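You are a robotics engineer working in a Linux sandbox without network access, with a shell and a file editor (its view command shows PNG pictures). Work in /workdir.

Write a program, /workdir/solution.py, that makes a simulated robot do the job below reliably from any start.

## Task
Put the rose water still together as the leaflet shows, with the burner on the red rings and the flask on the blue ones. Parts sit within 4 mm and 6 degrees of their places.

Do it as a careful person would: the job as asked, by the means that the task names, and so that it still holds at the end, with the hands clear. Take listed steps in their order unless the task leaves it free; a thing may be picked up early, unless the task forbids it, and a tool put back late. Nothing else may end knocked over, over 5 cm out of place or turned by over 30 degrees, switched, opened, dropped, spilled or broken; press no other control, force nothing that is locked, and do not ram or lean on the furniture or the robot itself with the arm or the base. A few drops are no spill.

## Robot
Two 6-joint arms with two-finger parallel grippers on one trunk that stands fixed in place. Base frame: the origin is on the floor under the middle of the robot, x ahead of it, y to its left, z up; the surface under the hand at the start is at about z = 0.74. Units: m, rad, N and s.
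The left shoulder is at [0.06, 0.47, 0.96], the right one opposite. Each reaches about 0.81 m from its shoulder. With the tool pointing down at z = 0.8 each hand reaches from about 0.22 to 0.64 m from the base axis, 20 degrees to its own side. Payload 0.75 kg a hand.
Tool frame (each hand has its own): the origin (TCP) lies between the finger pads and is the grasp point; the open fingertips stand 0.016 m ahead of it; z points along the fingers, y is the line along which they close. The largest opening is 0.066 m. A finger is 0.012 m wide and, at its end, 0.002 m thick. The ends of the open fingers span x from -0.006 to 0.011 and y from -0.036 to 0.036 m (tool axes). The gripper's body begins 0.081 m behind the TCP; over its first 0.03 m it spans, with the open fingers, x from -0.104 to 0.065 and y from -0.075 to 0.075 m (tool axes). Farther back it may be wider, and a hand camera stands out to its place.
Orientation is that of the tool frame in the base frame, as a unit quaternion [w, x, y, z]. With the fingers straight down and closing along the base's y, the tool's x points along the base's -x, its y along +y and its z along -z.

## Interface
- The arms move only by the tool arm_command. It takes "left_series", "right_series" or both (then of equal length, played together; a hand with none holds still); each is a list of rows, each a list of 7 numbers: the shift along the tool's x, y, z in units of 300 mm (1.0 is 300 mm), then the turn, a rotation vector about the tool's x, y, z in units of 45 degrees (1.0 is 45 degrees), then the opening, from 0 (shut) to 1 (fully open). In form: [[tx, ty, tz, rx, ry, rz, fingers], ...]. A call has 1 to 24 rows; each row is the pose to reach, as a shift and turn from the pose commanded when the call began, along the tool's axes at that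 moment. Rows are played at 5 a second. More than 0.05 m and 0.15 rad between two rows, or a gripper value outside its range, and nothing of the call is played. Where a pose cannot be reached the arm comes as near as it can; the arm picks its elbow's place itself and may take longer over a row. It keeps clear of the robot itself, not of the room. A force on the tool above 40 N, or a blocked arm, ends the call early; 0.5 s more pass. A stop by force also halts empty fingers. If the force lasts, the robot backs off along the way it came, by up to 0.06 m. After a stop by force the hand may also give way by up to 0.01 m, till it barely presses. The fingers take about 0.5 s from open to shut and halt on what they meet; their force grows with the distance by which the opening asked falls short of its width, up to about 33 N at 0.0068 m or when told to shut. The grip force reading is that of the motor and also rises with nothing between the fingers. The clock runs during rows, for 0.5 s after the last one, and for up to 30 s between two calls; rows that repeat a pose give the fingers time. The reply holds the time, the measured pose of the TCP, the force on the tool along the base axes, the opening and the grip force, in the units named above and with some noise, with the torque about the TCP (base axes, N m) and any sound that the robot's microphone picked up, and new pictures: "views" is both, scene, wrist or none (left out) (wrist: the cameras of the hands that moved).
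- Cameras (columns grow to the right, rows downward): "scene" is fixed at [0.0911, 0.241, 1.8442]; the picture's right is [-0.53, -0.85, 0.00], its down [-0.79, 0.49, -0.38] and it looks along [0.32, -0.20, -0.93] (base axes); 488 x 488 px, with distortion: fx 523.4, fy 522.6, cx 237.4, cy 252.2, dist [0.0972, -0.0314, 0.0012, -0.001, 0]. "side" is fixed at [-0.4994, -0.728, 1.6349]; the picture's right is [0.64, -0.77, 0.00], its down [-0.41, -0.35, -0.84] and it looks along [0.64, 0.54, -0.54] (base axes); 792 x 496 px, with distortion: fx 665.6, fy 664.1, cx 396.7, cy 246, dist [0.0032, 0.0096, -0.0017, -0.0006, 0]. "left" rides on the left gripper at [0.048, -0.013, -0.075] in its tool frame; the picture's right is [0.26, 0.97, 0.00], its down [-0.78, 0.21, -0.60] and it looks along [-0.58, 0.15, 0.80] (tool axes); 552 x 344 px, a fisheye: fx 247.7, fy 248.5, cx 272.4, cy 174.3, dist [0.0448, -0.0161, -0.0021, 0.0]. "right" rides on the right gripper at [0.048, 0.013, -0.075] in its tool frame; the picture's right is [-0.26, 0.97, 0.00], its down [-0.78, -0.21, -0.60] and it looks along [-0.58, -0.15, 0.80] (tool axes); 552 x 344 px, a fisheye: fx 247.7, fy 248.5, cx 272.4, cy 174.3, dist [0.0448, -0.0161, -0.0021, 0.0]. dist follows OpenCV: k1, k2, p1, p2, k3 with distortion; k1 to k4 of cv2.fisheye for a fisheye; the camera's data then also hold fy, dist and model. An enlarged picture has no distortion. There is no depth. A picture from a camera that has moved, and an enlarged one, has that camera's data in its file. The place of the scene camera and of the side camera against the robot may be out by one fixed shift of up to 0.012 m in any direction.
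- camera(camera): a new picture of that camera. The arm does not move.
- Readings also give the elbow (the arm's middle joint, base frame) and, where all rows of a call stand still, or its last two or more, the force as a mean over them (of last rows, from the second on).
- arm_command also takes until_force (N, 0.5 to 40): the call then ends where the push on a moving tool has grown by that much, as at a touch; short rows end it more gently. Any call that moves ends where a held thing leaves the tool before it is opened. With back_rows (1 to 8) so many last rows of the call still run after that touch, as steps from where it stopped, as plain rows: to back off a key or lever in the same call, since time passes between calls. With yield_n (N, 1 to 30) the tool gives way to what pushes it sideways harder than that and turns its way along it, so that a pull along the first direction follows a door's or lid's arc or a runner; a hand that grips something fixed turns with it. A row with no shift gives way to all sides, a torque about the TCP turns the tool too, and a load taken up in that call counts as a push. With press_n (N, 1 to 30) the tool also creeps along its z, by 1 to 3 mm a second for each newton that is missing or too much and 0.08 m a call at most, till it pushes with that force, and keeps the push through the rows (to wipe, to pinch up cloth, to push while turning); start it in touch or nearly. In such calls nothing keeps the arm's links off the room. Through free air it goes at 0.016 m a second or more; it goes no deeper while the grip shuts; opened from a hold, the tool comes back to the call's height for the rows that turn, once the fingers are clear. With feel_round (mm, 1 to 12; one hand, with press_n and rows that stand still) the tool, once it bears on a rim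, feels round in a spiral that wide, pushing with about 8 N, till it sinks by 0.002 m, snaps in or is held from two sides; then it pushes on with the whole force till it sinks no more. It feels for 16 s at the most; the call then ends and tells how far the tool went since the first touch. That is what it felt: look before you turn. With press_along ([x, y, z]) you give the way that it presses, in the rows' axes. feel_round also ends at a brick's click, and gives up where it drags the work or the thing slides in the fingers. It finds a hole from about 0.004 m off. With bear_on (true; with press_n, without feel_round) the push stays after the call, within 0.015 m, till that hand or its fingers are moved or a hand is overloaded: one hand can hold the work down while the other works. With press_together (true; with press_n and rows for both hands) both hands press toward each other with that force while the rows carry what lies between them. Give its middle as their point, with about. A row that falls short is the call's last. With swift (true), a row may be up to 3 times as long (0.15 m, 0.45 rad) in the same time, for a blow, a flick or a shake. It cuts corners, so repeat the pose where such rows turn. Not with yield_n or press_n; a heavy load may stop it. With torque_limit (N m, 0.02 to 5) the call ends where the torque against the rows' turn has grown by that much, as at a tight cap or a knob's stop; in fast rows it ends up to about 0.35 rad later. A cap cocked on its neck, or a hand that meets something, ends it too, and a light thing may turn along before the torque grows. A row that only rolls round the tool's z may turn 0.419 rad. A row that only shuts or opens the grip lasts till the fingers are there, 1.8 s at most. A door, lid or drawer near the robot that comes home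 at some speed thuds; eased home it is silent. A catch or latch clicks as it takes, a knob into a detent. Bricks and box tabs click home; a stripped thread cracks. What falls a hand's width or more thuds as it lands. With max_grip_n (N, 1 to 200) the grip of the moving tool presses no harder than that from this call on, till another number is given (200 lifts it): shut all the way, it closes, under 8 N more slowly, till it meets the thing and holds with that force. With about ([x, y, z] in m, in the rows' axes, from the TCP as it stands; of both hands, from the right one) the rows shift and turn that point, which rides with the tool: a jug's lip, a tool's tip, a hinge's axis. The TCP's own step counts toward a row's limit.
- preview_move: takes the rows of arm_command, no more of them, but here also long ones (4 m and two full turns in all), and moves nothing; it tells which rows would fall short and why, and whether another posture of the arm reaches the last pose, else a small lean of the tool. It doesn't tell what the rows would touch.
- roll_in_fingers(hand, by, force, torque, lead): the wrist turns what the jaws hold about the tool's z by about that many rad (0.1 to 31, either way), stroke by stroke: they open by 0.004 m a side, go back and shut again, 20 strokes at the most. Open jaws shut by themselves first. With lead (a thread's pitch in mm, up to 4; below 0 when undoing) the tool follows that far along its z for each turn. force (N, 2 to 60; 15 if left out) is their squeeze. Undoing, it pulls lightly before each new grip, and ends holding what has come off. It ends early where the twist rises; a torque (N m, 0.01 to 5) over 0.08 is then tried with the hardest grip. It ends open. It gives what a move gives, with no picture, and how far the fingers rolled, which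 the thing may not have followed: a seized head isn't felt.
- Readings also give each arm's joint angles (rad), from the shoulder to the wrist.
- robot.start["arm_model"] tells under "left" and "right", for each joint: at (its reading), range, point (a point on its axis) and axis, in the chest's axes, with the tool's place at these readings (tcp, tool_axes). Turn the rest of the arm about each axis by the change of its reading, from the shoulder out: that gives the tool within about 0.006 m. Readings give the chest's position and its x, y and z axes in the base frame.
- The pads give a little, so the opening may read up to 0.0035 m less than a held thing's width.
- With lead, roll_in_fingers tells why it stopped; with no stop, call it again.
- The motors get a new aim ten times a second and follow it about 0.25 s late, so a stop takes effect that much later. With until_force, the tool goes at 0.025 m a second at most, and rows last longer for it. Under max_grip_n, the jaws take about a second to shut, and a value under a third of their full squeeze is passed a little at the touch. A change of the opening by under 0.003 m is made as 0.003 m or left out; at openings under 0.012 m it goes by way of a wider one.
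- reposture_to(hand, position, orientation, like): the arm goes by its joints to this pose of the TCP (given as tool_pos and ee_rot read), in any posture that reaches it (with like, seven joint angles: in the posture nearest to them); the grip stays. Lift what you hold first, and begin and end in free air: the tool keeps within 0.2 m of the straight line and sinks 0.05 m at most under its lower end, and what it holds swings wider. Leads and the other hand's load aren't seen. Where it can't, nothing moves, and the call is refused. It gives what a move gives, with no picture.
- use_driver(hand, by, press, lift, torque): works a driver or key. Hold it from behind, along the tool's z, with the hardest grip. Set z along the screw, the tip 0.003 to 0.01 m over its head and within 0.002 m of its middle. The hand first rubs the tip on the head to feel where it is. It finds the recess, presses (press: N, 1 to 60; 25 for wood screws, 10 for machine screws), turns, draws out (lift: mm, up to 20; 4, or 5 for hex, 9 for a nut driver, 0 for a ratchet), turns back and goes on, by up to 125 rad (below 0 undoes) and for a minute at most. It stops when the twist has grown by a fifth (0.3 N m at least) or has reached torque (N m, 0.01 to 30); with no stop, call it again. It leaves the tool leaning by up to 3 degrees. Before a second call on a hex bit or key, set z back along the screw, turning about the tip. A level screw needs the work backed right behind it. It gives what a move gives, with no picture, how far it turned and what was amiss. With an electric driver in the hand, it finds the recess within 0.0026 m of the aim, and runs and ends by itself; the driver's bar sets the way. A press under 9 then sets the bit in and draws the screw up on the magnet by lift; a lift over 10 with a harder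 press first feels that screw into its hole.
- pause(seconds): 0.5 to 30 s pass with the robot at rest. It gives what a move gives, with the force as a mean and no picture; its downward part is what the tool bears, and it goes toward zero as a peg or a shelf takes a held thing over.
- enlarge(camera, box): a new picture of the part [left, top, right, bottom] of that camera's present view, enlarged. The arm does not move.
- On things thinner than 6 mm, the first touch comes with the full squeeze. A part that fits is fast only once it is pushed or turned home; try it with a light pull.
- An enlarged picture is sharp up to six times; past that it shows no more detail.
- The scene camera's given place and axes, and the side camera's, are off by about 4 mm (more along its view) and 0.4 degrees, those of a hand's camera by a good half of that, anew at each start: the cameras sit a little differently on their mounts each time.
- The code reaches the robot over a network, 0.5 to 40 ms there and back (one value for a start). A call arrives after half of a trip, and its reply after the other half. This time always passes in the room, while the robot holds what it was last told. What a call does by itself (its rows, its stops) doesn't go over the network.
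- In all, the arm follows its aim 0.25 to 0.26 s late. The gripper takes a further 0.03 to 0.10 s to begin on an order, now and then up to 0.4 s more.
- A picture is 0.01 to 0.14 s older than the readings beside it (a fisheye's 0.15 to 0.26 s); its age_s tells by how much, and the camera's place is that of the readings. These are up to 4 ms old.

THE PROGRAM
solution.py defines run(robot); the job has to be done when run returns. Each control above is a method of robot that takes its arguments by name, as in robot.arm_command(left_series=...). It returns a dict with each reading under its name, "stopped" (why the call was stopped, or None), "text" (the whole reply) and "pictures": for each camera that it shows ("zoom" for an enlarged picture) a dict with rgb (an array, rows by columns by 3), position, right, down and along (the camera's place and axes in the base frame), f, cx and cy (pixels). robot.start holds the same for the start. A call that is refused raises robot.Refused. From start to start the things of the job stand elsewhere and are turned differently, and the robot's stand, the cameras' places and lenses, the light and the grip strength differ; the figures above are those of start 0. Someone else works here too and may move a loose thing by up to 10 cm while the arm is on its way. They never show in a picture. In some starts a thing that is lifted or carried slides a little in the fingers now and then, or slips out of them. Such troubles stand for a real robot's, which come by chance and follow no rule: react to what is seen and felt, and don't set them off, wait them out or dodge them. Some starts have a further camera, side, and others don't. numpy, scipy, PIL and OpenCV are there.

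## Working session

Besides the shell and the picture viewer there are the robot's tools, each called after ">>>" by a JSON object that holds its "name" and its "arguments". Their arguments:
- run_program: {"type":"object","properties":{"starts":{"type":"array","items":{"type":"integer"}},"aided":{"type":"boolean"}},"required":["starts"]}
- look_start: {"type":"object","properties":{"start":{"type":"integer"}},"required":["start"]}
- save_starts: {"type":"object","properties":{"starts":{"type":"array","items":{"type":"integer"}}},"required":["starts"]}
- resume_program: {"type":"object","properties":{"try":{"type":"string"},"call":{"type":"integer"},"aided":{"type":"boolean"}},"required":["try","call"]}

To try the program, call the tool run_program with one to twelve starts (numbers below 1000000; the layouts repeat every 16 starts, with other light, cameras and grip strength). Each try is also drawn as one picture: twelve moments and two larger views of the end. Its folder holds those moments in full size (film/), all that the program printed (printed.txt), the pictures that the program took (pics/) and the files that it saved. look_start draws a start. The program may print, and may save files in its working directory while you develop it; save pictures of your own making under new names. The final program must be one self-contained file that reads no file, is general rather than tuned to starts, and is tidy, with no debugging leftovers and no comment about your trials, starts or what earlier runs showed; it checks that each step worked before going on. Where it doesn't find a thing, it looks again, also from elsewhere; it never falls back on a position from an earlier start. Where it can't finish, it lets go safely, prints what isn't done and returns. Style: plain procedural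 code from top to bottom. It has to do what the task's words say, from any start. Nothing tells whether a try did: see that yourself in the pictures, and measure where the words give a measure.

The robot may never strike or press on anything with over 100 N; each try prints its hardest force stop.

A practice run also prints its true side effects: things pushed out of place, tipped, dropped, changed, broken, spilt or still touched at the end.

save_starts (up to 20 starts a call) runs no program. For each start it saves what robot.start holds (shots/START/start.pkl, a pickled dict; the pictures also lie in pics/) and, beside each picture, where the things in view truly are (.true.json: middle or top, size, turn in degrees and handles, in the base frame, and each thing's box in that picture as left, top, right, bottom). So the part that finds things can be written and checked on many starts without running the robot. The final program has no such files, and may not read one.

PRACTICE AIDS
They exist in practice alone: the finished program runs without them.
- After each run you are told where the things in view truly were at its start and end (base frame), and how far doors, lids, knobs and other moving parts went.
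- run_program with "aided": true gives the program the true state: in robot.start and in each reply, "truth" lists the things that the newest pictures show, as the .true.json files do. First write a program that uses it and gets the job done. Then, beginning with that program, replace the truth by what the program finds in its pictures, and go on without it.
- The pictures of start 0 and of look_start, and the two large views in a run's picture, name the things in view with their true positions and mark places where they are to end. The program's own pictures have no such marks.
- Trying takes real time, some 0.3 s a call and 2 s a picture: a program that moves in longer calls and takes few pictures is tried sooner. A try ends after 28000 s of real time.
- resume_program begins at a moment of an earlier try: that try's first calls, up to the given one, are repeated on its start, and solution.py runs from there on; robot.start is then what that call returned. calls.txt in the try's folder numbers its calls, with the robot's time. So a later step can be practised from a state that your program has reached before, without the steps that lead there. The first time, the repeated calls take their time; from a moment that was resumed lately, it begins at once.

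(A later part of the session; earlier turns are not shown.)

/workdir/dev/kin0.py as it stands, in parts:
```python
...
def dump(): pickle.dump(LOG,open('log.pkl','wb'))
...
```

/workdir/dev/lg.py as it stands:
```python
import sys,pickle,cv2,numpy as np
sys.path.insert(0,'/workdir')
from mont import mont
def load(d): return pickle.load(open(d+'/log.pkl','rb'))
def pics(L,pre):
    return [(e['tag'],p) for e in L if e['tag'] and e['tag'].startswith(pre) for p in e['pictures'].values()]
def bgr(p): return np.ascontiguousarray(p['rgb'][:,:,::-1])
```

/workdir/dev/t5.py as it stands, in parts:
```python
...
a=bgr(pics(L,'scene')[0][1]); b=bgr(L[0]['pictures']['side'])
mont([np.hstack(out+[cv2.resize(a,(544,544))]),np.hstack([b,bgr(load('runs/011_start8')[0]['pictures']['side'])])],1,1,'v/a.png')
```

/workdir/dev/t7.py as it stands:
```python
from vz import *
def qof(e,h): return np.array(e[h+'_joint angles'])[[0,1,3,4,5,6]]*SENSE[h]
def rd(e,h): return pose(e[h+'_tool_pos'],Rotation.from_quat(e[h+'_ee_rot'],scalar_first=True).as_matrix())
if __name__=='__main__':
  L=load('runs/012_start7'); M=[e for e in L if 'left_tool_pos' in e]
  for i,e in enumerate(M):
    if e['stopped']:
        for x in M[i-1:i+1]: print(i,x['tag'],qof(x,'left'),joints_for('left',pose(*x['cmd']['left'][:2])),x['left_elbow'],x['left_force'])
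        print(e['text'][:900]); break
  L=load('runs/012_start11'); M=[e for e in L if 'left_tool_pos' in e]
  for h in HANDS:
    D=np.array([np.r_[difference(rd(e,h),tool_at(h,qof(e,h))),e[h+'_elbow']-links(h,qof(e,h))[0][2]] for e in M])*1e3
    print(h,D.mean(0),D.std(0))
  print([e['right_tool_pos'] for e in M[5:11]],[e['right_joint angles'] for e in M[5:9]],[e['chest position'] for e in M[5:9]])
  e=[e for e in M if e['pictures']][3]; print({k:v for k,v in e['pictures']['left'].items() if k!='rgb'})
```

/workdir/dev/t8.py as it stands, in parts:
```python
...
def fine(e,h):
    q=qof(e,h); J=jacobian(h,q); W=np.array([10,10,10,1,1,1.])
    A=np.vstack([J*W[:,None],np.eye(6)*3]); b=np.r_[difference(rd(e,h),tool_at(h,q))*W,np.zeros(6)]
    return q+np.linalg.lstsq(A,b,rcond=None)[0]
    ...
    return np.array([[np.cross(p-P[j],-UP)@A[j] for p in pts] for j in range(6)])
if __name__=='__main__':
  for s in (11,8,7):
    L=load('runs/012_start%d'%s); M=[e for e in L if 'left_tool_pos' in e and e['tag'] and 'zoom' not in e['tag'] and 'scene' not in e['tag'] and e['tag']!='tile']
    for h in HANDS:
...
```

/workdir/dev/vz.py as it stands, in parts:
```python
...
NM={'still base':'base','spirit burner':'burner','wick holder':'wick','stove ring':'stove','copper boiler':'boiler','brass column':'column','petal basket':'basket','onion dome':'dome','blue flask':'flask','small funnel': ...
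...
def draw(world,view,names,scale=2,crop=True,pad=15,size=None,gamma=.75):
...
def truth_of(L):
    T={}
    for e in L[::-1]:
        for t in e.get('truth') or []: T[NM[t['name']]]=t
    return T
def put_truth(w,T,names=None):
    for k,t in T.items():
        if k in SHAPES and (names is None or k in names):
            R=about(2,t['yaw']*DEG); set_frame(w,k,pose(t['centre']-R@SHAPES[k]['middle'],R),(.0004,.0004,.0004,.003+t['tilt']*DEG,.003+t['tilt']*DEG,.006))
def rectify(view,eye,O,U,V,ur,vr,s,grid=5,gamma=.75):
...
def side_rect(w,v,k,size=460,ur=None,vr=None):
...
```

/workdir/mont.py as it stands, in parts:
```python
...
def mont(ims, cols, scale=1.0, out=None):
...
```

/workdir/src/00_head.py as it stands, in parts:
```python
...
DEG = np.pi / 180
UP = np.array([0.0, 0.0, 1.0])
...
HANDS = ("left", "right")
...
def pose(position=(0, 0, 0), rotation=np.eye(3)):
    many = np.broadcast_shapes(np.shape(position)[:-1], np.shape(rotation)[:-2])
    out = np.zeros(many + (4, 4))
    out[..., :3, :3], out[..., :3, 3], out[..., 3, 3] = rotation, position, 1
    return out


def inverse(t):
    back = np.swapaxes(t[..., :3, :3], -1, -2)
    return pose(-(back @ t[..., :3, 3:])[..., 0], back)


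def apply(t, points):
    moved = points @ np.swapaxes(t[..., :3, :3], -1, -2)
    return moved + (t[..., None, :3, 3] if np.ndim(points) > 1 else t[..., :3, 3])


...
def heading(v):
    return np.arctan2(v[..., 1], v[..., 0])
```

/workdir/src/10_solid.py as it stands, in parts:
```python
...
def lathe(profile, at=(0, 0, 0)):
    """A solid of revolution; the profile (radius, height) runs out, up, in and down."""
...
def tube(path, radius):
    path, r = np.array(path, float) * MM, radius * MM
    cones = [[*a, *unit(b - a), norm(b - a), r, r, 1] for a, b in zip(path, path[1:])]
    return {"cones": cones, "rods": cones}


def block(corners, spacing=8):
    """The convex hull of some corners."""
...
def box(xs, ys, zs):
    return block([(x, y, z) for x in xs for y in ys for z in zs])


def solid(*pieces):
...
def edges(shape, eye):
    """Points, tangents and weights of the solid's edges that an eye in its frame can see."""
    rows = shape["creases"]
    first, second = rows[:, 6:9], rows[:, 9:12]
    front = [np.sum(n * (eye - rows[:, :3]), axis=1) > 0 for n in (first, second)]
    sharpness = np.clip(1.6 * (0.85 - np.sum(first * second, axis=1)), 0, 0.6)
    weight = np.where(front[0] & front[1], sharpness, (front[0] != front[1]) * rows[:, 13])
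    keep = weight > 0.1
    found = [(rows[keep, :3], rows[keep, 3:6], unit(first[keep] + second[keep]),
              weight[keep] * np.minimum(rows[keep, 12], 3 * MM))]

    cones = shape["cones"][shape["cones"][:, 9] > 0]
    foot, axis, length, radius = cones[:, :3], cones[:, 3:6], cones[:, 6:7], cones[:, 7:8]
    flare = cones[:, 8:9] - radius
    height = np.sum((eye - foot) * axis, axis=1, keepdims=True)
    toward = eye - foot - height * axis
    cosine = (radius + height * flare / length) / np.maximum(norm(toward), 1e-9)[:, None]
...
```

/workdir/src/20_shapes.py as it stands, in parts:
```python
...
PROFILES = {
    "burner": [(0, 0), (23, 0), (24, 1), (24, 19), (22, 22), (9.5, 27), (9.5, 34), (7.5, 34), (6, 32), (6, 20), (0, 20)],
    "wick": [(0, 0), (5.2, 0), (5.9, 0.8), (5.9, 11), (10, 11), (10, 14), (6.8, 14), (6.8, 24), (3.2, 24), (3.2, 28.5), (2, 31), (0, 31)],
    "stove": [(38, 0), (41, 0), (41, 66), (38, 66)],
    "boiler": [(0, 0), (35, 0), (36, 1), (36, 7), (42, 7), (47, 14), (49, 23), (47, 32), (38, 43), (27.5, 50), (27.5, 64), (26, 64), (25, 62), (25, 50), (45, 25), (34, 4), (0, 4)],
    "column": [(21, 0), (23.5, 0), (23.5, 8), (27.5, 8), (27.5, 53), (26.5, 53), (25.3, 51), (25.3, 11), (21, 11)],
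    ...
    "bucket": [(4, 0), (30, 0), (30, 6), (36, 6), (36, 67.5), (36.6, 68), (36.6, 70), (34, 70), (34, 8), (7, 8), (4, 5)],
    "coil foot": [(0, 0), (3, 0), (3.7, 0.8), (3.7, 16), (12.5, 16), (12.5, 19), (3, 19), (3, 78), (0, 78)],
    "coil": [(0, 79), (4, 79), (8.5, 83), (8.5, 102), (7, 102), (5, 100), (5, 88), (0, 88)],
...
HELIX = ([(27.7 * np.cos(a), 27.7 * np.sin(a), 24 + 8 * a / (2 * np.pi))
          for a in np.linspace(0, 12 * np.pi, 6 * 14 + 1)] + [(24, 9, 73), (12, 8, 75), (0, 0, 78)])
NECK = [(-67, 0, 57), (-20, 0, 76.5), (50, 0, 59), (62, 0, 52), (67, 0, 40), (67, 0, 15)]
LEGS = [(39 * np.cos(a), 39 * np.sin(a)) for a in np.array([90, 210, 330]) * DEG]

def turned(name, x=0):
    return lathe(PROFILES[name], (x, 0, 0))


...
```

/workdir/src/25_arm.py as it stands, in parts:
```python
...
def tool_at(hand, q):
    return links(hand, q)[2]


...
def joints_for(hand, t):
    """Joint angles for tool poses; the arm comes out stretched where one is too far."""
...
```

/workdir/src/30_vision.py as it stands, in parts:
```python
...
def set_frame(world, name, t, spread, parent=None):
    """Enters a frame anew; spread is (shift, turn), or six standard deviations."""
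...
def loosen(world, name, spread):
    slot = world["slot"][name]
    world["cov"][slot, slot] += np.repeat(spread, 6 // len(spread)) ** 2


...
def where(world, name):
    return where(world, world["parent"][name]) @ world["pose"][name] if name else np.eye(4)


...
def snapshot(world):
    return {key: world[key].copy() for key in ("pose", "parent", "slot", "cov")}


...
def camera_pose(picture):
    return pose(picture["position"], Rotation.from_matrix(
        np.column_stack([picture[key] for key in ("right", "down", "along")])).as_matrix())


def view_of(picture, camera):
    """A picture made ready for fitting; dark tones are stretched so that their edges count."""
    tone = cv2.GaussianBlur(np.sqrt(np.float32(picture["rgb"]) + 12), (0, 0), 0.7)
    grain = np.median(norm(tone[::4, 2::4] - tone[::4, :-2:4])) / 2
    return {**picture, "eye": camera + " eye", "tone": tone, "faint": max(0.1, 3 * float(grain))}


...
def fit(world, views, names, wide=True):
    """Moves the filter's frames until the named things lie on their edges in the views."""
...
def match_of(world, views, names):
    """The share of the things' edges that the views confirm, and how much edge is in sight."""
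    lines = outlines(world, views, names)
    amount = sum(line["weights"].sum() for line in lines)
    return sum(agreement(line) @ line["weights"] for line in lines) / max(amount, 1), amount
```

```bash
cd /workdir && cat > dev/t9.py <<'E'
from t8 import *
L=load('runs/012_start8'); M=[e for e in L if e['tag'] in('far','pre','via','repo') or 'raw' in e['tag']]; h='left'
prev=None
for e in M[:48]:
    c=joints_for(h,pose(*e['cmd'][h][:2])); ex=[l for l in e['text'].split('\n') if not l.startswith(('left_','right_','time','chest','sound','pict'))]
    print(e['tag'][:8].ljust(8),'%.1f'%e['time'],c,'' if prev is None else ''.join('+' if x>0 else '-' if x<0 else '0' for x in (c-prev).round(6)),((fine(e,h)-c)*1e3).round().astype(int),str(ex)[:100] if ex else ''); prev=c
E
python3 dev/t9.py; sed -n 30,33p runs/012_start8/calls.txt | cut -c1-300
```

```text
repo     1.6 [-1.65 -0.32  2.17 -0.    1.29 -0.  ]  [ 5 27 -4 -1  7 -5] 
repo     3.5 [-1.65 -0.32  2.17 -0.    1.29 -0.  ] 000000 [ 2 26 -4  0  8 -5] 
far      6.7 [-0.31 -0.41  2.39  0.03  0.95  1.4 ] +-++-+ [ 1 25 -9  0 12  2] ["left joints allow a turn about the tool's z of: [1.571, -4.363]"]
pre      7.6 [-0.33 -0.35  2.37  0.05  0.93  1.38] -+-+-- [ 7 -3  7 -4 13  8] ["left joints allow a turn about the tool's z of: [1.571, -4.363]"]
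left:raw 8.9 [-0.3  -0.27  2.42  0.02  0.96  1.42] +++-++ [ 5 -4 -2 -1  0  8] ["left joints allow a turn about the tool's z of: [1.571, -4.363]"]
left:raw 10.3 [-0.33 -0.35  2.37  0.05  0.93  1.38] ---+-- [ 7 21 11 -3  9  8] ["left joints allow a turn about the tool's z of: [1.571, -4.363]"]
far      11.2 [-0.31 -0.46  2.39  0.03  0.95  1.4 ] +-+-++ [-1 17  1  0  1  2] ["left joints allow a turn about the tool's z of: [1.571, -4.363]"]
via      14.2 [-0.41 -0.14  2.02  0.05  1.05 -0.34] -+-++- [ 6 -2 11 -3  0  7] ["left joints allow a turn about the tool's z of: [3.316, -2.618]"]
far      17.3 [-0.51  0.19  1.65  0.08  1.15 -2.08] -+-++- [ 4  2 17 -2 -7  2] ["left joints allow a turn about the tool's z of: [5.061, -0.873]"]
pre      18.2 [-0.5   0.25  1.68  0.09  1.14 -2.06] ++++-+ [-3  2  0 -2  3  0] ["left joints allow a turn about the tool's z of: [5.061, -0.873]"]
left:raw 19.4 [-0.53  0.33  1.63  0.06  1.17 -2.1 ] -+--+- [ 3  5 12  6 -3  0] ["left joints allow a turn about the tool's z of: [5.061, -0.873]"]
left:raw 20.5 [-0.5   0.25  1.68  0.09  1.14 -2.06] +-++-+ [  0  43  -3 -10   3   3] ["left joints allow a turn about the tool's z of: [5.061, -0.873]"]
far      21.7 [-0.51  0.14  1.65  0.08  1.15 -2.08] ----+- [-3 40  6  2  2 -5] ["left joints allow a turn about the tool's z of: [5.061, -0.873]"]
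far      23.2 [-0.47 -0.34  2.19 -0.02  1.07 -1.73] +-+--+ [ 4 22  1 -1  7  7] ["left joints allow a turn about the tool's z of: [4.712, -1.222]"]
pre      24.2 [-0.49 -0.2   2.17 -0.04  1.05 -1.71] -+---+ [ 1 -6 19  2  0 -4] ["left joints allow a turn about the tool's z of: [4.712, -1.222]"]
left:raw 25.3 [-0.46 -0.28  2.22 -0.01  1.08 -1.75] +-+++- [-3 21  3 -2 -8  2] ["left joints allow a turn about the tool's z of: [4.712, -1.222]"]
left:raw 26.5 [-0.49 -0.2   2.17 -0.04  1.05 -1.71] -+---+ [ 8  0 23 -5 -7  8] ["left joints allow a turn about the tool's z of: [4.712, -1.222]"]
far      27.6 [-0.47 -0.39  2.19 -0.02  1.07 -1.73] +-+++- [-2 25  7 -2 -6  3] ["left joints allow a turn about the tool's z of: [4.712, -1.222]"]
far      30.4 [ 0.05 -0.16  2.13 -0.32  0.97  0.2 ] ++---+ [-2 -5 18  3  3  2] ["left joints allow a turn about the tool's z of: [2.793, -3.142]"]
pre      31.5 [ 0.04 -0.02  2.16 -0.3   0.99  0.18] -++++- [ 5  3  2 -4 -7  7] ["left joints allow a turn about the tool's z of: [2.793, -3.142]"]
left:raw 32.8 [ 0.07 -0.1   2.11 -0.33  0.96  0.22] +----+ [-6 29 13  7  5 -5] ["left joints allow a turn about the tool's z of: [2.793, -3.142]"]
left:raw 34.2 [ 0.04 -0.02  2.16 -0.3   0.99  0.18] -++++- [ 0  1 -2  0 -4 -1] ["left joints allow a turn about the tool's z of: [2.793, -3.142]"]
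far      35.3 [ 0.05 -0.21  2.13 -0.32  0.97  0.2 ] +----+ [-3 21 18  4  4 -1] ["left joints allow a turn about the tool's z of: [2.793, -3.142]"]
far      37.9 [ 0.1  -0.41  2.42 -0.07  0.99  1.23] +-++++ [ -8  25  -8   1   1 -12] ["left joints allow a turn about the tool's z of: [1.745, -4.189]"]
pre      38.8 [ 0.12 -0.35  2.4  -0.06  1.    1.25] ++-+++ [-3 -2 11 -2  0 -2] ["left joints allow a turn about the tool's z of: [1.745, -4.189]"]
left:raw 39.9 [ 0.09 -0.27  2.45 -0.09  0.97  1.21] -++--- [  1 -10   1   5   9   2] ["left joints allow a turn about the tool's z of: [1.745, -4.189]"]
left:raw 41.1 [ 0.12 -0.35  2.4  -0.06  1.    1.25] +--+++ [ 0 12 15 -2  5  3] ["left joints allow a turn about the tool's z of: [1.745, -4.189]"]
far      42.0 [ 0.1  -0.46  2.42 -0.07  0.99  1.23] --+--- [ 5 14  0  6  8  4] ["left joints allow a turn about the tool's z of: [1.745, -4.189]"]
far      47.0 [-0.75  0.64  0.88  0.02  1.5  -2.5 ] -+-++- [ 3 -6 25 -1 -4  3] ["left joints allow a turn about the tool's z of: [5.411, -0.524]"]
pre      48.1 [-0.73  0.78  0.86  0.    1.48 -2.52] ++---- [  3 -10  42  -1 -11   9] ["left joints allow a turn about the tool's z of: [5.585, -0.524]"]
left:raw 49.2 [-0.76  0.7   0.91  0.03  1.51 -2.48] --++++ [  6  42  20  -4 -18  -3] ["left joints allow a turn about the tool's z of: [5.411, -0.524]"]
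left:raw 50.4 [-0.73  0.78  0.86  0.    1.48 -2.52] ++---- [-2  7 12  5  7  5] ["left joints allow a turn about the tool's z of: [5.585, -0.524]"]
far      51.7 [-0.75  0.59  0.88  0.02  1.5  -2.5 ] --++++ [  7  38  20  -5 -10   3] ["left joints allow a turn about the tool's z of: [5.411, -0.524]"]
far      55.1 [-0.62 -0.09  2.06  0.01  0.99 -0.66] +-+--+ [ -6  26   3  -2   1 -10] ["left joints allow a turn about the tool's z of: [3.665, -2.269]"]
pre      56.2 [-0.6   0.05  2.04  0.02  0.97 -0.64] ++-+-+ [-3 -8 16 -3 12 -3] ["left joints allow a turn about the tool's z of: [3.665, -2.269]"]
left:raw 57.3 [-0.63 -0.03  2.09 -0.01  1.   -0.68] --+-+- [-3 21  4  3  2 -1] ["left joints allow a turn about the tool's z of: [3.665, -2.269]"]
left:raw 58.5 [-0.6   0.05  2.04  0.02  0.97 -0.64] ++-+-+ [-10 -10  23   1   6 -10] ["left joints allow a turn about the tool's z of: [3.665, -2.269]"]
far      59.7 [-0.62 -0.14  2.06  0.01  0.99 -0.66] --+-+- [ 3 31 -2 -2  5  5] ["left joints allow a turn about the tool's z of: [3.665, -2.269]"]
far      61.6 [-1.15 -0.58  2.51 -0.11  0.86 -1.14] --+--- [16 17  0 -5  7 20] ["left joints allow a turn about the tool's z of: [4.189, -1.92]"]
pre      62.5 [-1.17 -0.52  2.53 -0.12  0.84 -1.12] -++--+ [ 6 -3 -1  3  4  2] ["left joints allow a turn about the tool's z of: [4.189, -1.92]"]
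left:raw 63.6 [-1.14 -0.44  2.48 -0.09  0.87 -1.16] ++-++- [ 2 -2 16 -6 -3 11] ["left joints allow a turn about the tool's z of: [4.189, -1.92]"]
left:raw 64.8 [-1.17 -0.52  2.53 -0.12  0.84 -1.12] --+--+ [ 6 18  1  1  9  6] ["left joints allow a turn about the tool's z of: [4.189, -1.92]"]
far      65.9 [-1.15 -0.63  2.51 -0.11  0.86 -1.14] +--++- [-7 53 24 -5 -5  7] ["left joints allow a turn about the tool's z of: [4.189, -1.92]", 'the left upper arm leant on some
far      67.9 [-0.31 -0.33  2.37  0.    0.98 -0.51] ++-+++ [-27  35  27  49 -13 -38] ["left joints allow a turn about the tool's z of: [3.491, -2.443]", 'the left upper arm leant on som
pre      69.0 [-0.29 -0.19  2.39  0.02  1.   -0.53] +++++- [-13  46   5  48 -14 -30] ["left joints allow a turn about the tool's z of: [3.491, -2.443]", 'stops so far: 1']
left:raw 70.4 [-0.32 -0.27  2.34 -0.01  0.97 -0.49] -----+ [-22  69  26  55  -9 -42] ["left joints allow a turn about the tool's z of: [3.491, -2.443]", 'stops so far: 1']
left:raw 71.7 [-0.29 -0.19  2.39  0.02  1.   -0.53] +++++- [-21  45   9  47 -21 -37] ["left joints allow a turn about the tool's z of: [3.491, -2.443]", 'stops so far: 1']
far      72.9 [-0.31 -0.38  2.37  0.    0.98 -0.51] -----+ [-29  58  27  57  -1 -52] ["left joints allow a turn about the tool's z of: [3.491, -2.443]", 'stops so far: 1']
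30 8.9 s enlarge
31 10.3 s arm_command
32 10.3 s enlarge
33 11.2 s arm_command
```

```bash
cd /workdir
cat > dev/t6.py <<'E'
from vz import *
L=load('runs/012_start11'); P={}
for t,p in pics(L,''):
    if ':zoom:' in t: P.setdefault(t.split(':')[-1],[]).append(p)
print({k:len(v) for k,v in P.items()})
mont([bgr(v[0]) for v in P.values()][:15],5,.56,'v/a.png')
E
python3 dev/t6.py
```

```text
{'burner': 4, 'wick': 4, 'stove': 4, 'boiler': 4, 'column': 4, 'basket': 4, 'dome': 4, 'base': 16, 'flask': 4, 'funnel': 4, 'tripod': 4, 'bucket': 4, 'coil': 4, 'pipe': 4, 'thermometer': 4}
```

View /workdir/v/a.png

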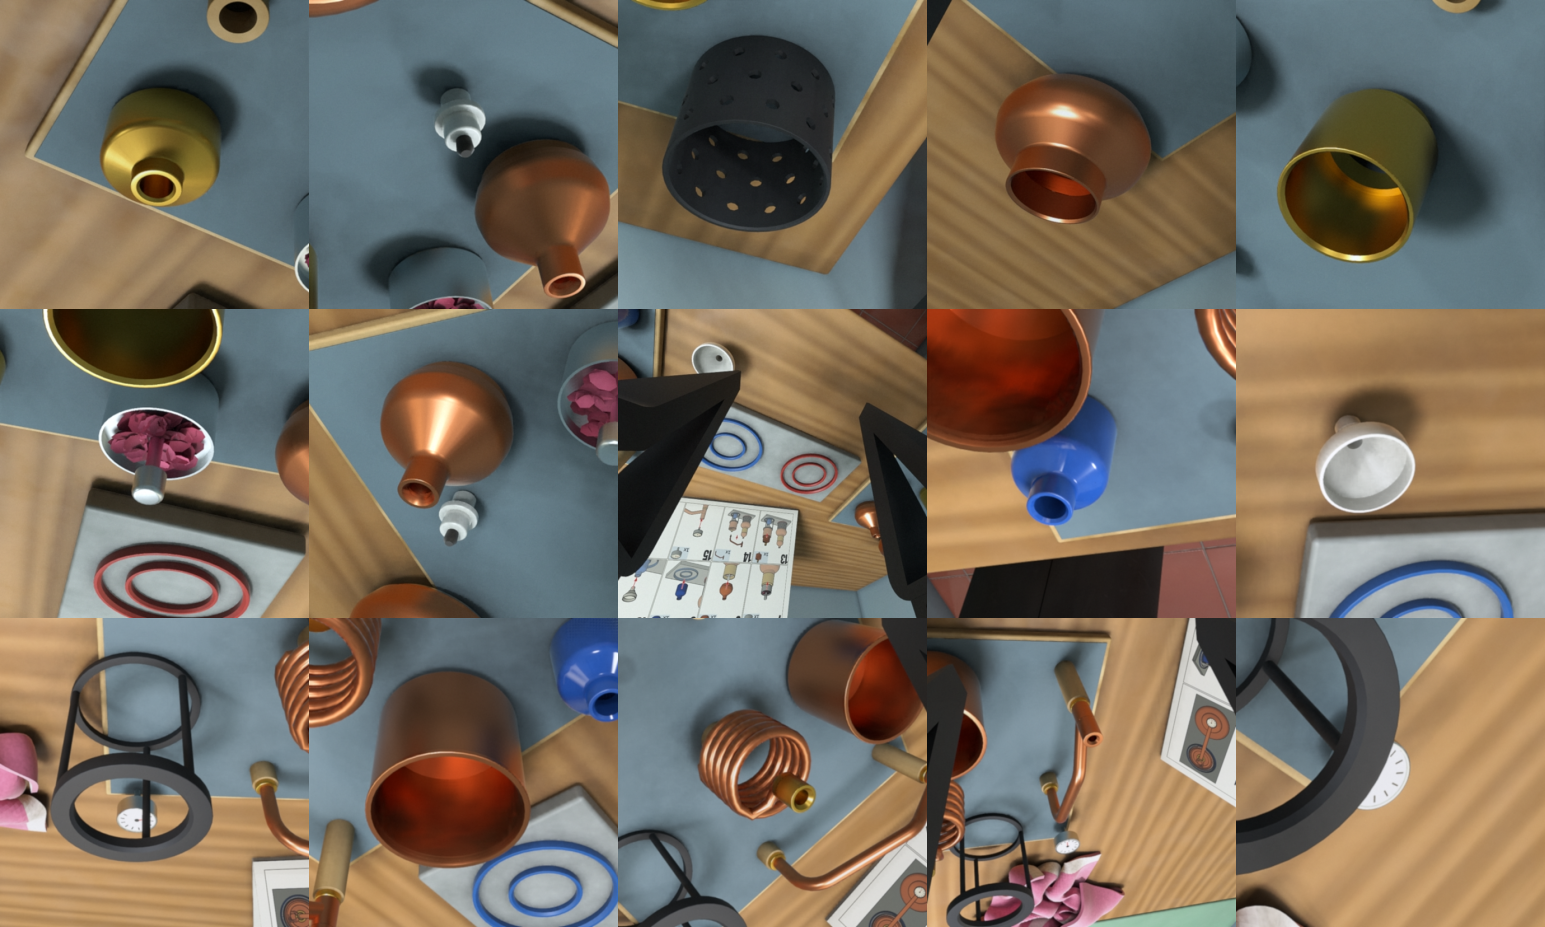

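```bash
cd /workdir && python3 - <<'E'
import re
s=open('src/20_shapes.py').read()
s=s[:s.index('def turned')]+'''SOCKETS = {
    "boiler board": [(15, -112, 6.5, 11, 24)],
    "cooler board": [(-23, -100, 6, 11, 24), (58, -100, 3, 9, 24), (10, -6, 4.5, 13, 28),
                     (-110, 112, 5, 9, 62), (24, 112, 5, 9, 25)],
}


def turned(name, x=0):
    return lathe(PROFILES[name], (x, 0, 0))


def rounded(piece):
    """A piece that takes up room but has no sharp edges to look for."""
    return {"blocks": piece["blocks"], "creases": [rows * (np.arange(14) != 12) for rows in piece["creases"]]}


def shapes():
    out = {name: solid(turned(name)) for name in (
        "burner", "wick", "stove", "boiler", "column", "basket", "dome", "flask", "funnel",
        "bucket", "thermometer")}
    out["tripod"] = solid(turned("tripod"), turned("tripod foot"),
                          *[tube([(x, y, 4), (x, y, 84)], 2.5) for x, y in LEGS])
    out["coil"] = solid(turned("coil"), turned("coil foot"), tube(HELIX, 3.2))
    out["pipe"] = solid(turned("pipe", -67), turned("pipe foot", 67), tube(NECK, 5))
    out["base"] = solid(rounded(box((-133, 123), (-62, 62), (0, 16))), turned("red inner", -67),
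                        turned("red outer", -67), turned("blue inner", 67), turned("blue outer", 67))
    for name, sockets in SOCKETS.items():
        out[name] = solid(rounded(box((-140, 140), (-150, 150), (0, 9.5))),
                          box((-137, 137), (-147, 147), (9, 10)),
                          *[lathe([(bore, 10), (r, 10), (r, top), (bore, top)], (x, y, 0))
                            for x, y, bore, r, top in sockets])
    return out


SHAPES = shapes()


'''
s=s.replace('(3, 19), (3, 78), (0, 78)]','(0, 19)]')
open('src/20_shapes.py','w').write(s)
s=open('src/10_solid.py').read()
s=s.replace("keep = weight > 0.1\n","keep = (weight > 0.1) & (rows[:, 12] > 0)\n")
open('src/10_solid.py','w').write(s)
E
cat > dev/ba0.py <<'E'
from t8 import *
RUNS=['011_start11','011_start3','011_start8','012_start11','012_start8','012_start7']
def bare(v): return {k:x for k,x in v.items() if k not in('tone','maps')}
def prep(d):
    L=load('runs/'+d); T=truth_of(L); w=W0(); put_truth(w,T,[k for k in T if T[k]['tilt']<40]); names=[n for n in w['pose'] if n!='coil']; V=[]; ST={}
    for cam in ('scene','side'):
        set_frame(w,cam+' eye',camera_pose(L[0]['pictures'][cam]),(.008,.006))
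        P=pics(L,cam+':')
        if P: fit(w,[view_of(c,cam) for t,c in P if t.split(':')[1] in('base','stove','bucket','column','tripod')],[n for n in names if 'board' not in n])
        for tag,c in P+(pics(L,'tile') if cam=='scene' else []):
            v=view_of(c,cam); fit(w,[v],names); V.append({**bare(v),'tag':tag})
    w1=snapshot(w); w1['cov'][:]=0; last={}
    for i,e in enumerate(L):
        if 'left_tool_pos' in e: r=e
        if e['tag'] and ':raw:' in e['tag']:
            h,_,k=e['tag'].split(':'); c=e['pictures'][h]; R=tool_at(h,fine(r,h)); mount=inverse(R)@camera_pose(c); best=None
            v=view_of(c,h)
            for t0,sp in [(R,(.006,.05))]+([(R@last[h],(.004,.02))] if h in last else []):
                w2=snapshot(w1); set_frame(w2,h,t0,sp); set_frame(w2,h+' eye',mount,(0,0),h); fit(w2,[v],names); loosen(w2,h,(.002,.01)); fit(w2,[v],names); m=match_of(w2,[v],names)[0]
                if best is None or m>best[0]: best=m,w2
            m,w2=best; vs=[(v,e['tag'])]
            if m<.4: print(d,e['tag'],'%.2f'%m); continue
            last[h]=inverse(R)@where(w2,h)
            if i+1<len(L) and ':zoom:' in L[i+1]['tag']:
                z=view_of(L[i+1]['pictures']['zoom'],h); loosen(w2,h,(.001,.005)); fit(w2,[v,z],names); vs.append((z,L[i+1]['tag']))
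            st='st%d'%i; set_frame(w,st+' eye',where(w2,h+' eye'),(.002,.01)); ST[st+' eye']=(h,fine(r,h),mount)
            V+=[{**bare(x),'eye':st+' eye','tag':t} for x,t in vs]
    pickle.dump((w,T,ST),open('v/w_%s.pkl'%d,'wb')); pickle.dump(V,open('v/V_%s.pkl'%d,'wb')); print(d,len(ST))
if __name__=='__main__':
    for d in RUNS[int(sys.argv[1])::2]: prep(d)
E
time (python3 dev/ba0.py 0 & python3 dev/ba0.py 1; wait)
```

```text
011_start3 left:raw:base 0.35
011_start3 right:raw:base 0.34
011_start3 13
011_start11 left:raw:base 0.35
011_start11 left:raw:wick 0.35
011_start11 right:raw:base 0.31
011_start11 right:raw:funnel 0.29
011_start11 11
011_start8 left:raw:base 0.27
011_start8 left:raw:stove 0.34
011_start8 right:raw:base 0.31
011_start8 13Traceback (most recent call last):
  File "/workdir/dev/ba0.py", line 30, in <module>
    for d in RUNS[int(sys.argv[1])::2]: prep(d)
                                        ~~~~^^^
  File "/workdir/dev/ba0.py", line 5, in prep
    L=load('runs/'+d); T=truth_of(L); w=W0(); put_truth(w,T,[k for k in T if T[k]['tilt']<40]); names=[n for n in w['pose'] if n!='coil']; V=[]; ST={}
                         ~~~~~~~~^^^
  File "/workdir/dev/vz.py", line 26, in truth_of
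    for t in e.get('truth') or []: T[NM[t['name']]]=t
                                     ~~^^^^^^^^^^^
KeyError: 'facecloth'
Traceback (most recent call last):
  File "/workdir/dev/ba0.py", line 30, in <module>
    for d in RUNS[int(sys.argv[1])::2]: prep(d)
                                        ~~~~^^^
  File "/workdir/dev/ba0.py", line 5, in prep
    L=load('runs/'+d); T=truth_of(L); w=W0(); put_truth(w,T,[k for k in T if T[k]['tilt']<40]); names=[n for n in w['pose'] if n!='coil']; V=[]; ST={}
                         ~~~~~~~~^^^
  File "/workdir/dev/vz.py", line 26, in truth_of
    for t in e.get('truth') or []: T[NM[t['name']]]=t
                                     ~~^^^^^^^^^^^
KeyError: 'facecloth'

real	0m31.783s
user	0m44.465s
sys	0m0.619s
```

```bash
cd /workdir && sed -i "s/T\[NM\[t\['name'\]\]\]=t/T[NM.get(t['name'],t['name'])]=t/" dev/vz.py && time (python3 dev/ba0.py 4 & python3 dev/ba0.py 3; wait) | awk '/raw/{n[$1]++;next}{print}END{for(k in n)print k,"dropped",n[k]}'; cat > dev/t6.py <<'E'
from vz import *
import json
for s in range(16):
    T={}
    for f in glob.glob('shots/%d/pics/*.true.json'%s):
        for t in json.load(open(f))['things']: T[t['name']]=t
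    print(s,[(k,t['centre'],t['size'],t['yaw']) for k,t in T.items() if k not in NM],[(NM[k][:4],t['centre'][:2],t['yaw']) for k,t in T.items() if 'board' in k or 'base' in k])
for d in ('012_start11','012_start8','012_start7'):
    print([t for k,t in truth_of(load('runs/'+d)).items() if k not in SHAPES])
E
python3 dev/t6.py
```

```text
0 [] [('base', [0.508, 0.036], -95.0), ('cool', [0.438, -0.262], -90.0)]
1 [] [('base', [0.437, 0.058], -90.0), ('boil', [0.43, 0.358], -95.0)]
2 [] [('base', [0.451, -0.023], -173.0), ('cool', [0.438, -0.262], -90.0)]
3 [] [('base', [0.539, 0.042], -91.0), ('boil', [0.491, 0.344], -91.0)]
4 [] [('base', [0.426, 0.039], 13.0), ('boil', [0.42, 0.331], -92.0)]
5 [] [('base', [0.467, 0.031], -95.0), ('boil', [0.42, 0.357], -85.0)]
6 [] [('base', [0.398, 0.043], 173.0), ('cool', [0.438, -0.262], -90.0)]
7 [] [('base', [0.487, 0.091], -69.0), ('boil', [0.438, 0.388], -90.0)]
8 [] [('base', [0.478, 0.051], -90.0), ('boil', [0.433, 0.34], -91.0)]
9 [] [('base', [0.39, 0.077], -162.0), ('cool', [0.418, -0.262], -93.0)]
10 [] [('base', [0.536, 0.052], 28.0), ('cool', [0.538, -0.262], -90.0)]
11 [] [('base', [0.454, 0.044], -93.0), ('boil', [0.436, 0.363], -89.0)]
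12 [] [('base', [0.513, 0.042], -98.0), ('cool', [0.488, -0.262], -90.0)]
13 [] [('base', [0.522, 0.039], 74.0), ('boil', [0.538, 0.338], -90.0)]
14 [] [('base', [0.455, 0.098], 176.0), ('boil', [0.438, 0.338], -90.0)]
15 [] [('base', [0.535, 0.032], -88.0), ('boil', [0.488, 0.338], -90.0)]
[{'name': 'facecloth', 'centre': [0.563, -0.552, 0.761], 'corners': [[0.447, -0.594, 0.748], [0.677, -0.581, 0.747], [0.622, -0.451, 0.743], [0.495, -0.457, 0.748]], 'top_z': 0.799, 'own_corners': [[0.535, -0.449, 0.769], [0.622, -0.451, 0.743], [0.6, -0.507, 0.754], [0.447, -0.594, 0.748]], 'lies_open': 0.27}, {'name': 'still leaflet', 'centre': [0.71, -0.043, 0.873], 'size': [0.42, 0.193, 0.265], 'yaw': -80.0, 'tilt': 0, 'foot_top_z': [0.74, 1.005]}]
[{'name': 'facecloth', 'centre': [0.563, -0.552, 0.761], 'corners': [[0.447, -0.594, 0.748], [0.677, -0.581, 0.747], [0.622, -0.451, 0.743], [0.495, -0.457, 0.748]], 'top_z': 0.799, 'own_corners': [[0.535, -0.449, 0.769], [0.622, -0.451, 0.743], [0.6, -0.507, 0.754], [0.447, -0.594, 0.748]], 'lies_open': 0.27}, {'name': 'still leaflet', 'centre': [0.703, 0.042, 0.873], 'size': [0.42, 0.193, 0.265], 'yaw': -90.0, 'tilt': 0, 'foot_top_z': [0.74, 1.005]}]
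[{'name': 'facecloth', 'centre': [0.563, -0.502, 0.761], 'corners': [[0.447, -0.544, 0.748], [0.677, -0.531, 0.747], [0.622, -0.401, 0.743], [0.495, -0.407, 0.748]], 'top_z': 0.799, 'own_corners': [[0.535, -0.399, 0.769], [0.622, -0.401, 0.743], [0.6, -0.457, 0.754], [0.447, -0.544, 0.748]], 'lies_open': 0.27}, {'name': 'still leaflet', 'centre': [0.725, -0.017, 0.873], 'size': [0.42, 0.193, 0.265], 'yaw': -90.0, 'tilt': 0, 'foot_top_z': [0.74, 1.005]}]Traceback (most recent call last):
  File "/workdir/dev/ba0.py", line 30, in <module>
    for d in RUNS[int(sys.argv[1])::2]: prep(d)
                                        ~~~~^^^
  File "/workdir/dev/ba0.py", line 5, in prep
    L=load('runs/'+d); T=truth_of(L); w=W0(); put_truth(w,T,[k for k in T if T[k]['tilt']<40]); names=[n for n in w['pose'] if n!='coil']; V=[]; ST={}
                                                                             ~~~~^^^^^^^^
KeyError: 'tilt'
Traceback (most recent call last):
  File "/workdir/dev/ba0.py", line 30, in <module>
    for d in RUNS[int(sys.argv[1])::2]: prep(d)
                                        ~~~~^^^
  File "/workdir/dev/ba0.py", line 5, in prep
    L=load('runs/'+d); T=truth_of(L); w=W0(); put_truth(w,T,[k for k in T if T[k]['tilt']<40]); names=[n for n in w['pose'] if n!='coil']; V=[]; ST={}
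                                                                             ~~~~^^^^^^^^
KeyError: 'tilt'

real	0m0.462s
user	0m0.615s
sys	0m0.298s
```

```bash
cd /workdir; sed -i "s/if T\[k\]\['tilt'\]<40/if k in SHAPES and T[k]['tilt']<40/" dev/ba0.py && time (python3 dev/ba0.py 4 & python3 dev/ba0.py 3; wait) | awk '/raw/{n[$1]++;next}{print}END{for(k in n)print k,"dropped",n[k]}'
cat > dev/t6.py <<'E'
from vz import *
out=[]
for d in ('012_start11','012_start8'):
    w,T,ST=pickle.load(open('v/w_%s.pkl'%d,'rb')); V=pickle.load(open('v/V_%s.pkl'%d,'rb'))
    for t in ('left:raw:wick','right:raw:coil'):
        v=[v for v in V if v['tag']==t][0]; v={**view_of(v,''),'eye':v['eye']}
        out.append(draw(w,v,[n for n in w['pose'] if n in SHAPES],1.4,False))
mont(out,2,1,'v/a.png')
E
python3 dev/t6.py
```

```text
012_start8 51
012_start11 51
012_start7 57
012_start11 dropped 21
012_start7 dropped 15
012_start8 dropped 21
real	2m29.561s
user	3m46.034s
sys	0m0.755s
```

View /workdir/v/a.png

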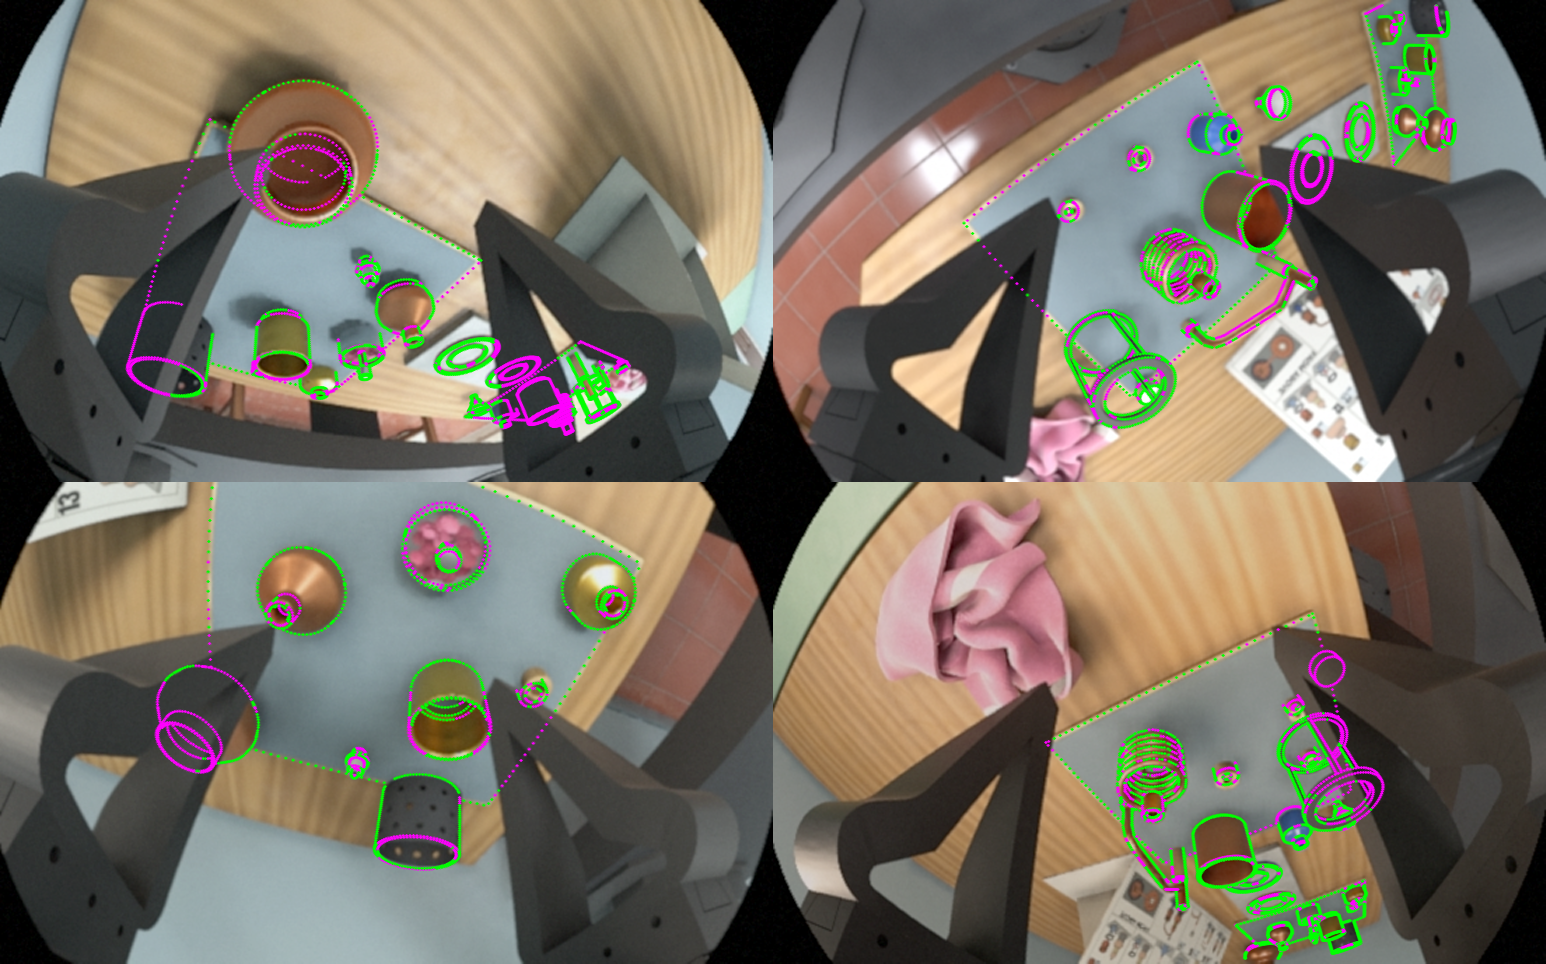

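```bash
cd /workdir && python3 - <<'E'
s=open('src/20_shapes.py').read()
s=s.replace('''

def turned(name''','''# A finger's blade and root, as slices (z, least x, most x, inner y, outer y) in the tool's axes.
FINGER = [[(16, -3, 8, 0, 2), (-2, -10, 11, 0, 10), (-38, -24, 17, 4.5, 25), (-80, -38, 20, 7, 28)],
          [(-40, -24, 17, 18, 26), (-56, -31, 25, 16, 32), (-80, -38, 25, 16, 32)]]


def turned(name''',1)
s=s.replace('''    return out


SHAPES''','''    for side in (-1, 1):
        finger = solid(*[block([(x, side * y, z) for z, x0, x1, *ys in slices for x in (x0, x1)
                                for y in ys], 2) for slices in FINGER])
        out.update({f"{hand} finger {side}": finger for hand in HANDS})
    return out


SHAPES''')
open('src/20_shapes.py','w').write(s)
E
cat > dev/t6.py <<'E'
from t8 import *
L=load('runs/010_start13'); out=[]
for e in L:
    if 'left_tool_pos' in e: r=e
    if e['tag'] in ('left:zoom1','left:zoom0.3','left:zoom0','right:zoom1','right:zoom0.6','right:zoom0'):
        h=e['tag'].split(':')[0]; c=e['pictures']['zoom']; w=W0(); R=tool_at(h,fine(r,h)); set_frame(w,h,R,(0,0)); set_frame(w,h+' eye',inverse(R)@camera_pose(c),(0,0),h)
        for s in (-1,1): set_frame(w,f'{h} finger {s}',pose((0,s*r[h+'_gripper_width']/2,0)),(0,0),h)
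        v=view_of(c,h); out.append(draw(w,v,[n for n in w['pose'] if 'fing' in n],.9,False,gamma=.5)); print(e['tag'],r[h+'_gripper_width'])
mont(out,3,1,'v/a.png')
E
python3 dev/t6.py
```

```text
left:zoom1 0.066
left:zoom0.3 0.02
left:zoom0 0.0
right:zoom1 0.066
right:zoom0.6 0.04
right:zoom0 0.0
```

View /workdir/v/a.png

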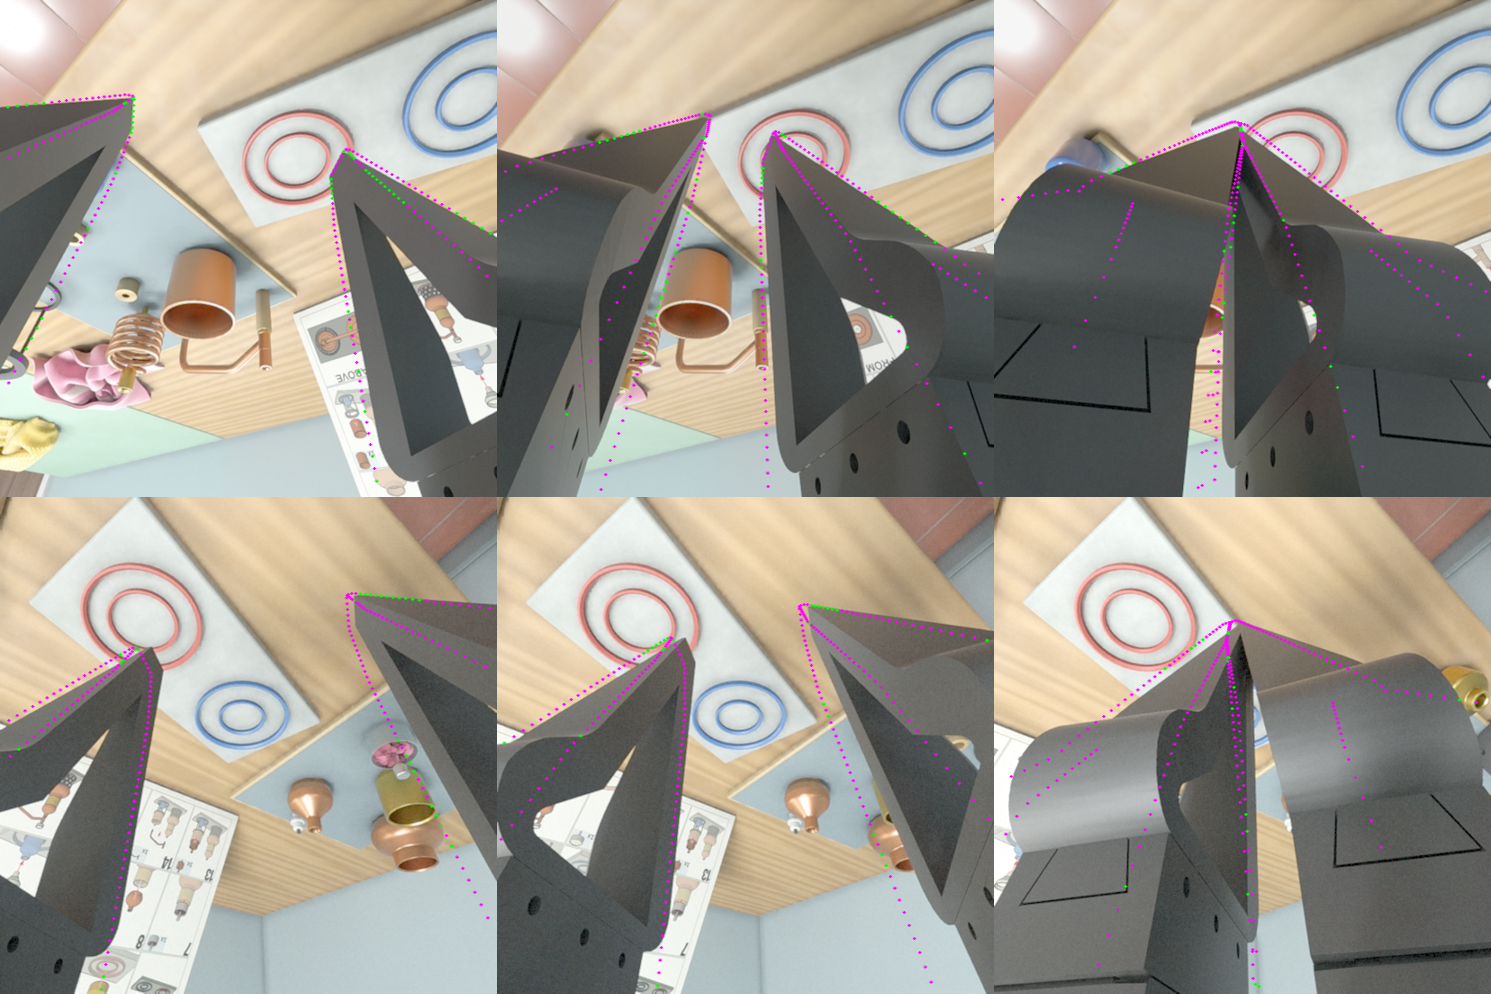

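```bash
cd /workdir && cat > dev/t6.py <<'E'
from vz import *
out=[]
for d,ts in (('011_start11',['right:zoom:coil']),('011_start8',['right:zoom:coil']),('012_start7',['scene:coil'])):
    w,T,ST=pickle.load(open('v/w_%s.pkl'%d,'rb')); V=pickle.load(open('v/V_%s.pkl'%d,'rb'))
    for t in ts:
        v=[v for v in V if v['tag']==t][0]; v={**view_of(v,''),'eye':v['eye']}; c=where(w,'coil')
        print(heading(apply(inverse(c),where(w,v['eye'])[:3,3]))/DEG)
        if 'scene' in t: out.append(rectify(v,where(w,v['eye']),c[:3,3]+UP*.072,c[:3,0],c[:3,1],(-45,45),(-45,45),5.5))
        else: out.append(side_rect(w,v,'coil',480,(-40,40),(-5,110)))
mont(out,3,1,'v/a.png')
E
python3 dev/t6.py
```

```text
-108.37039929159361
41.74298112725537
170.88000010790972
```

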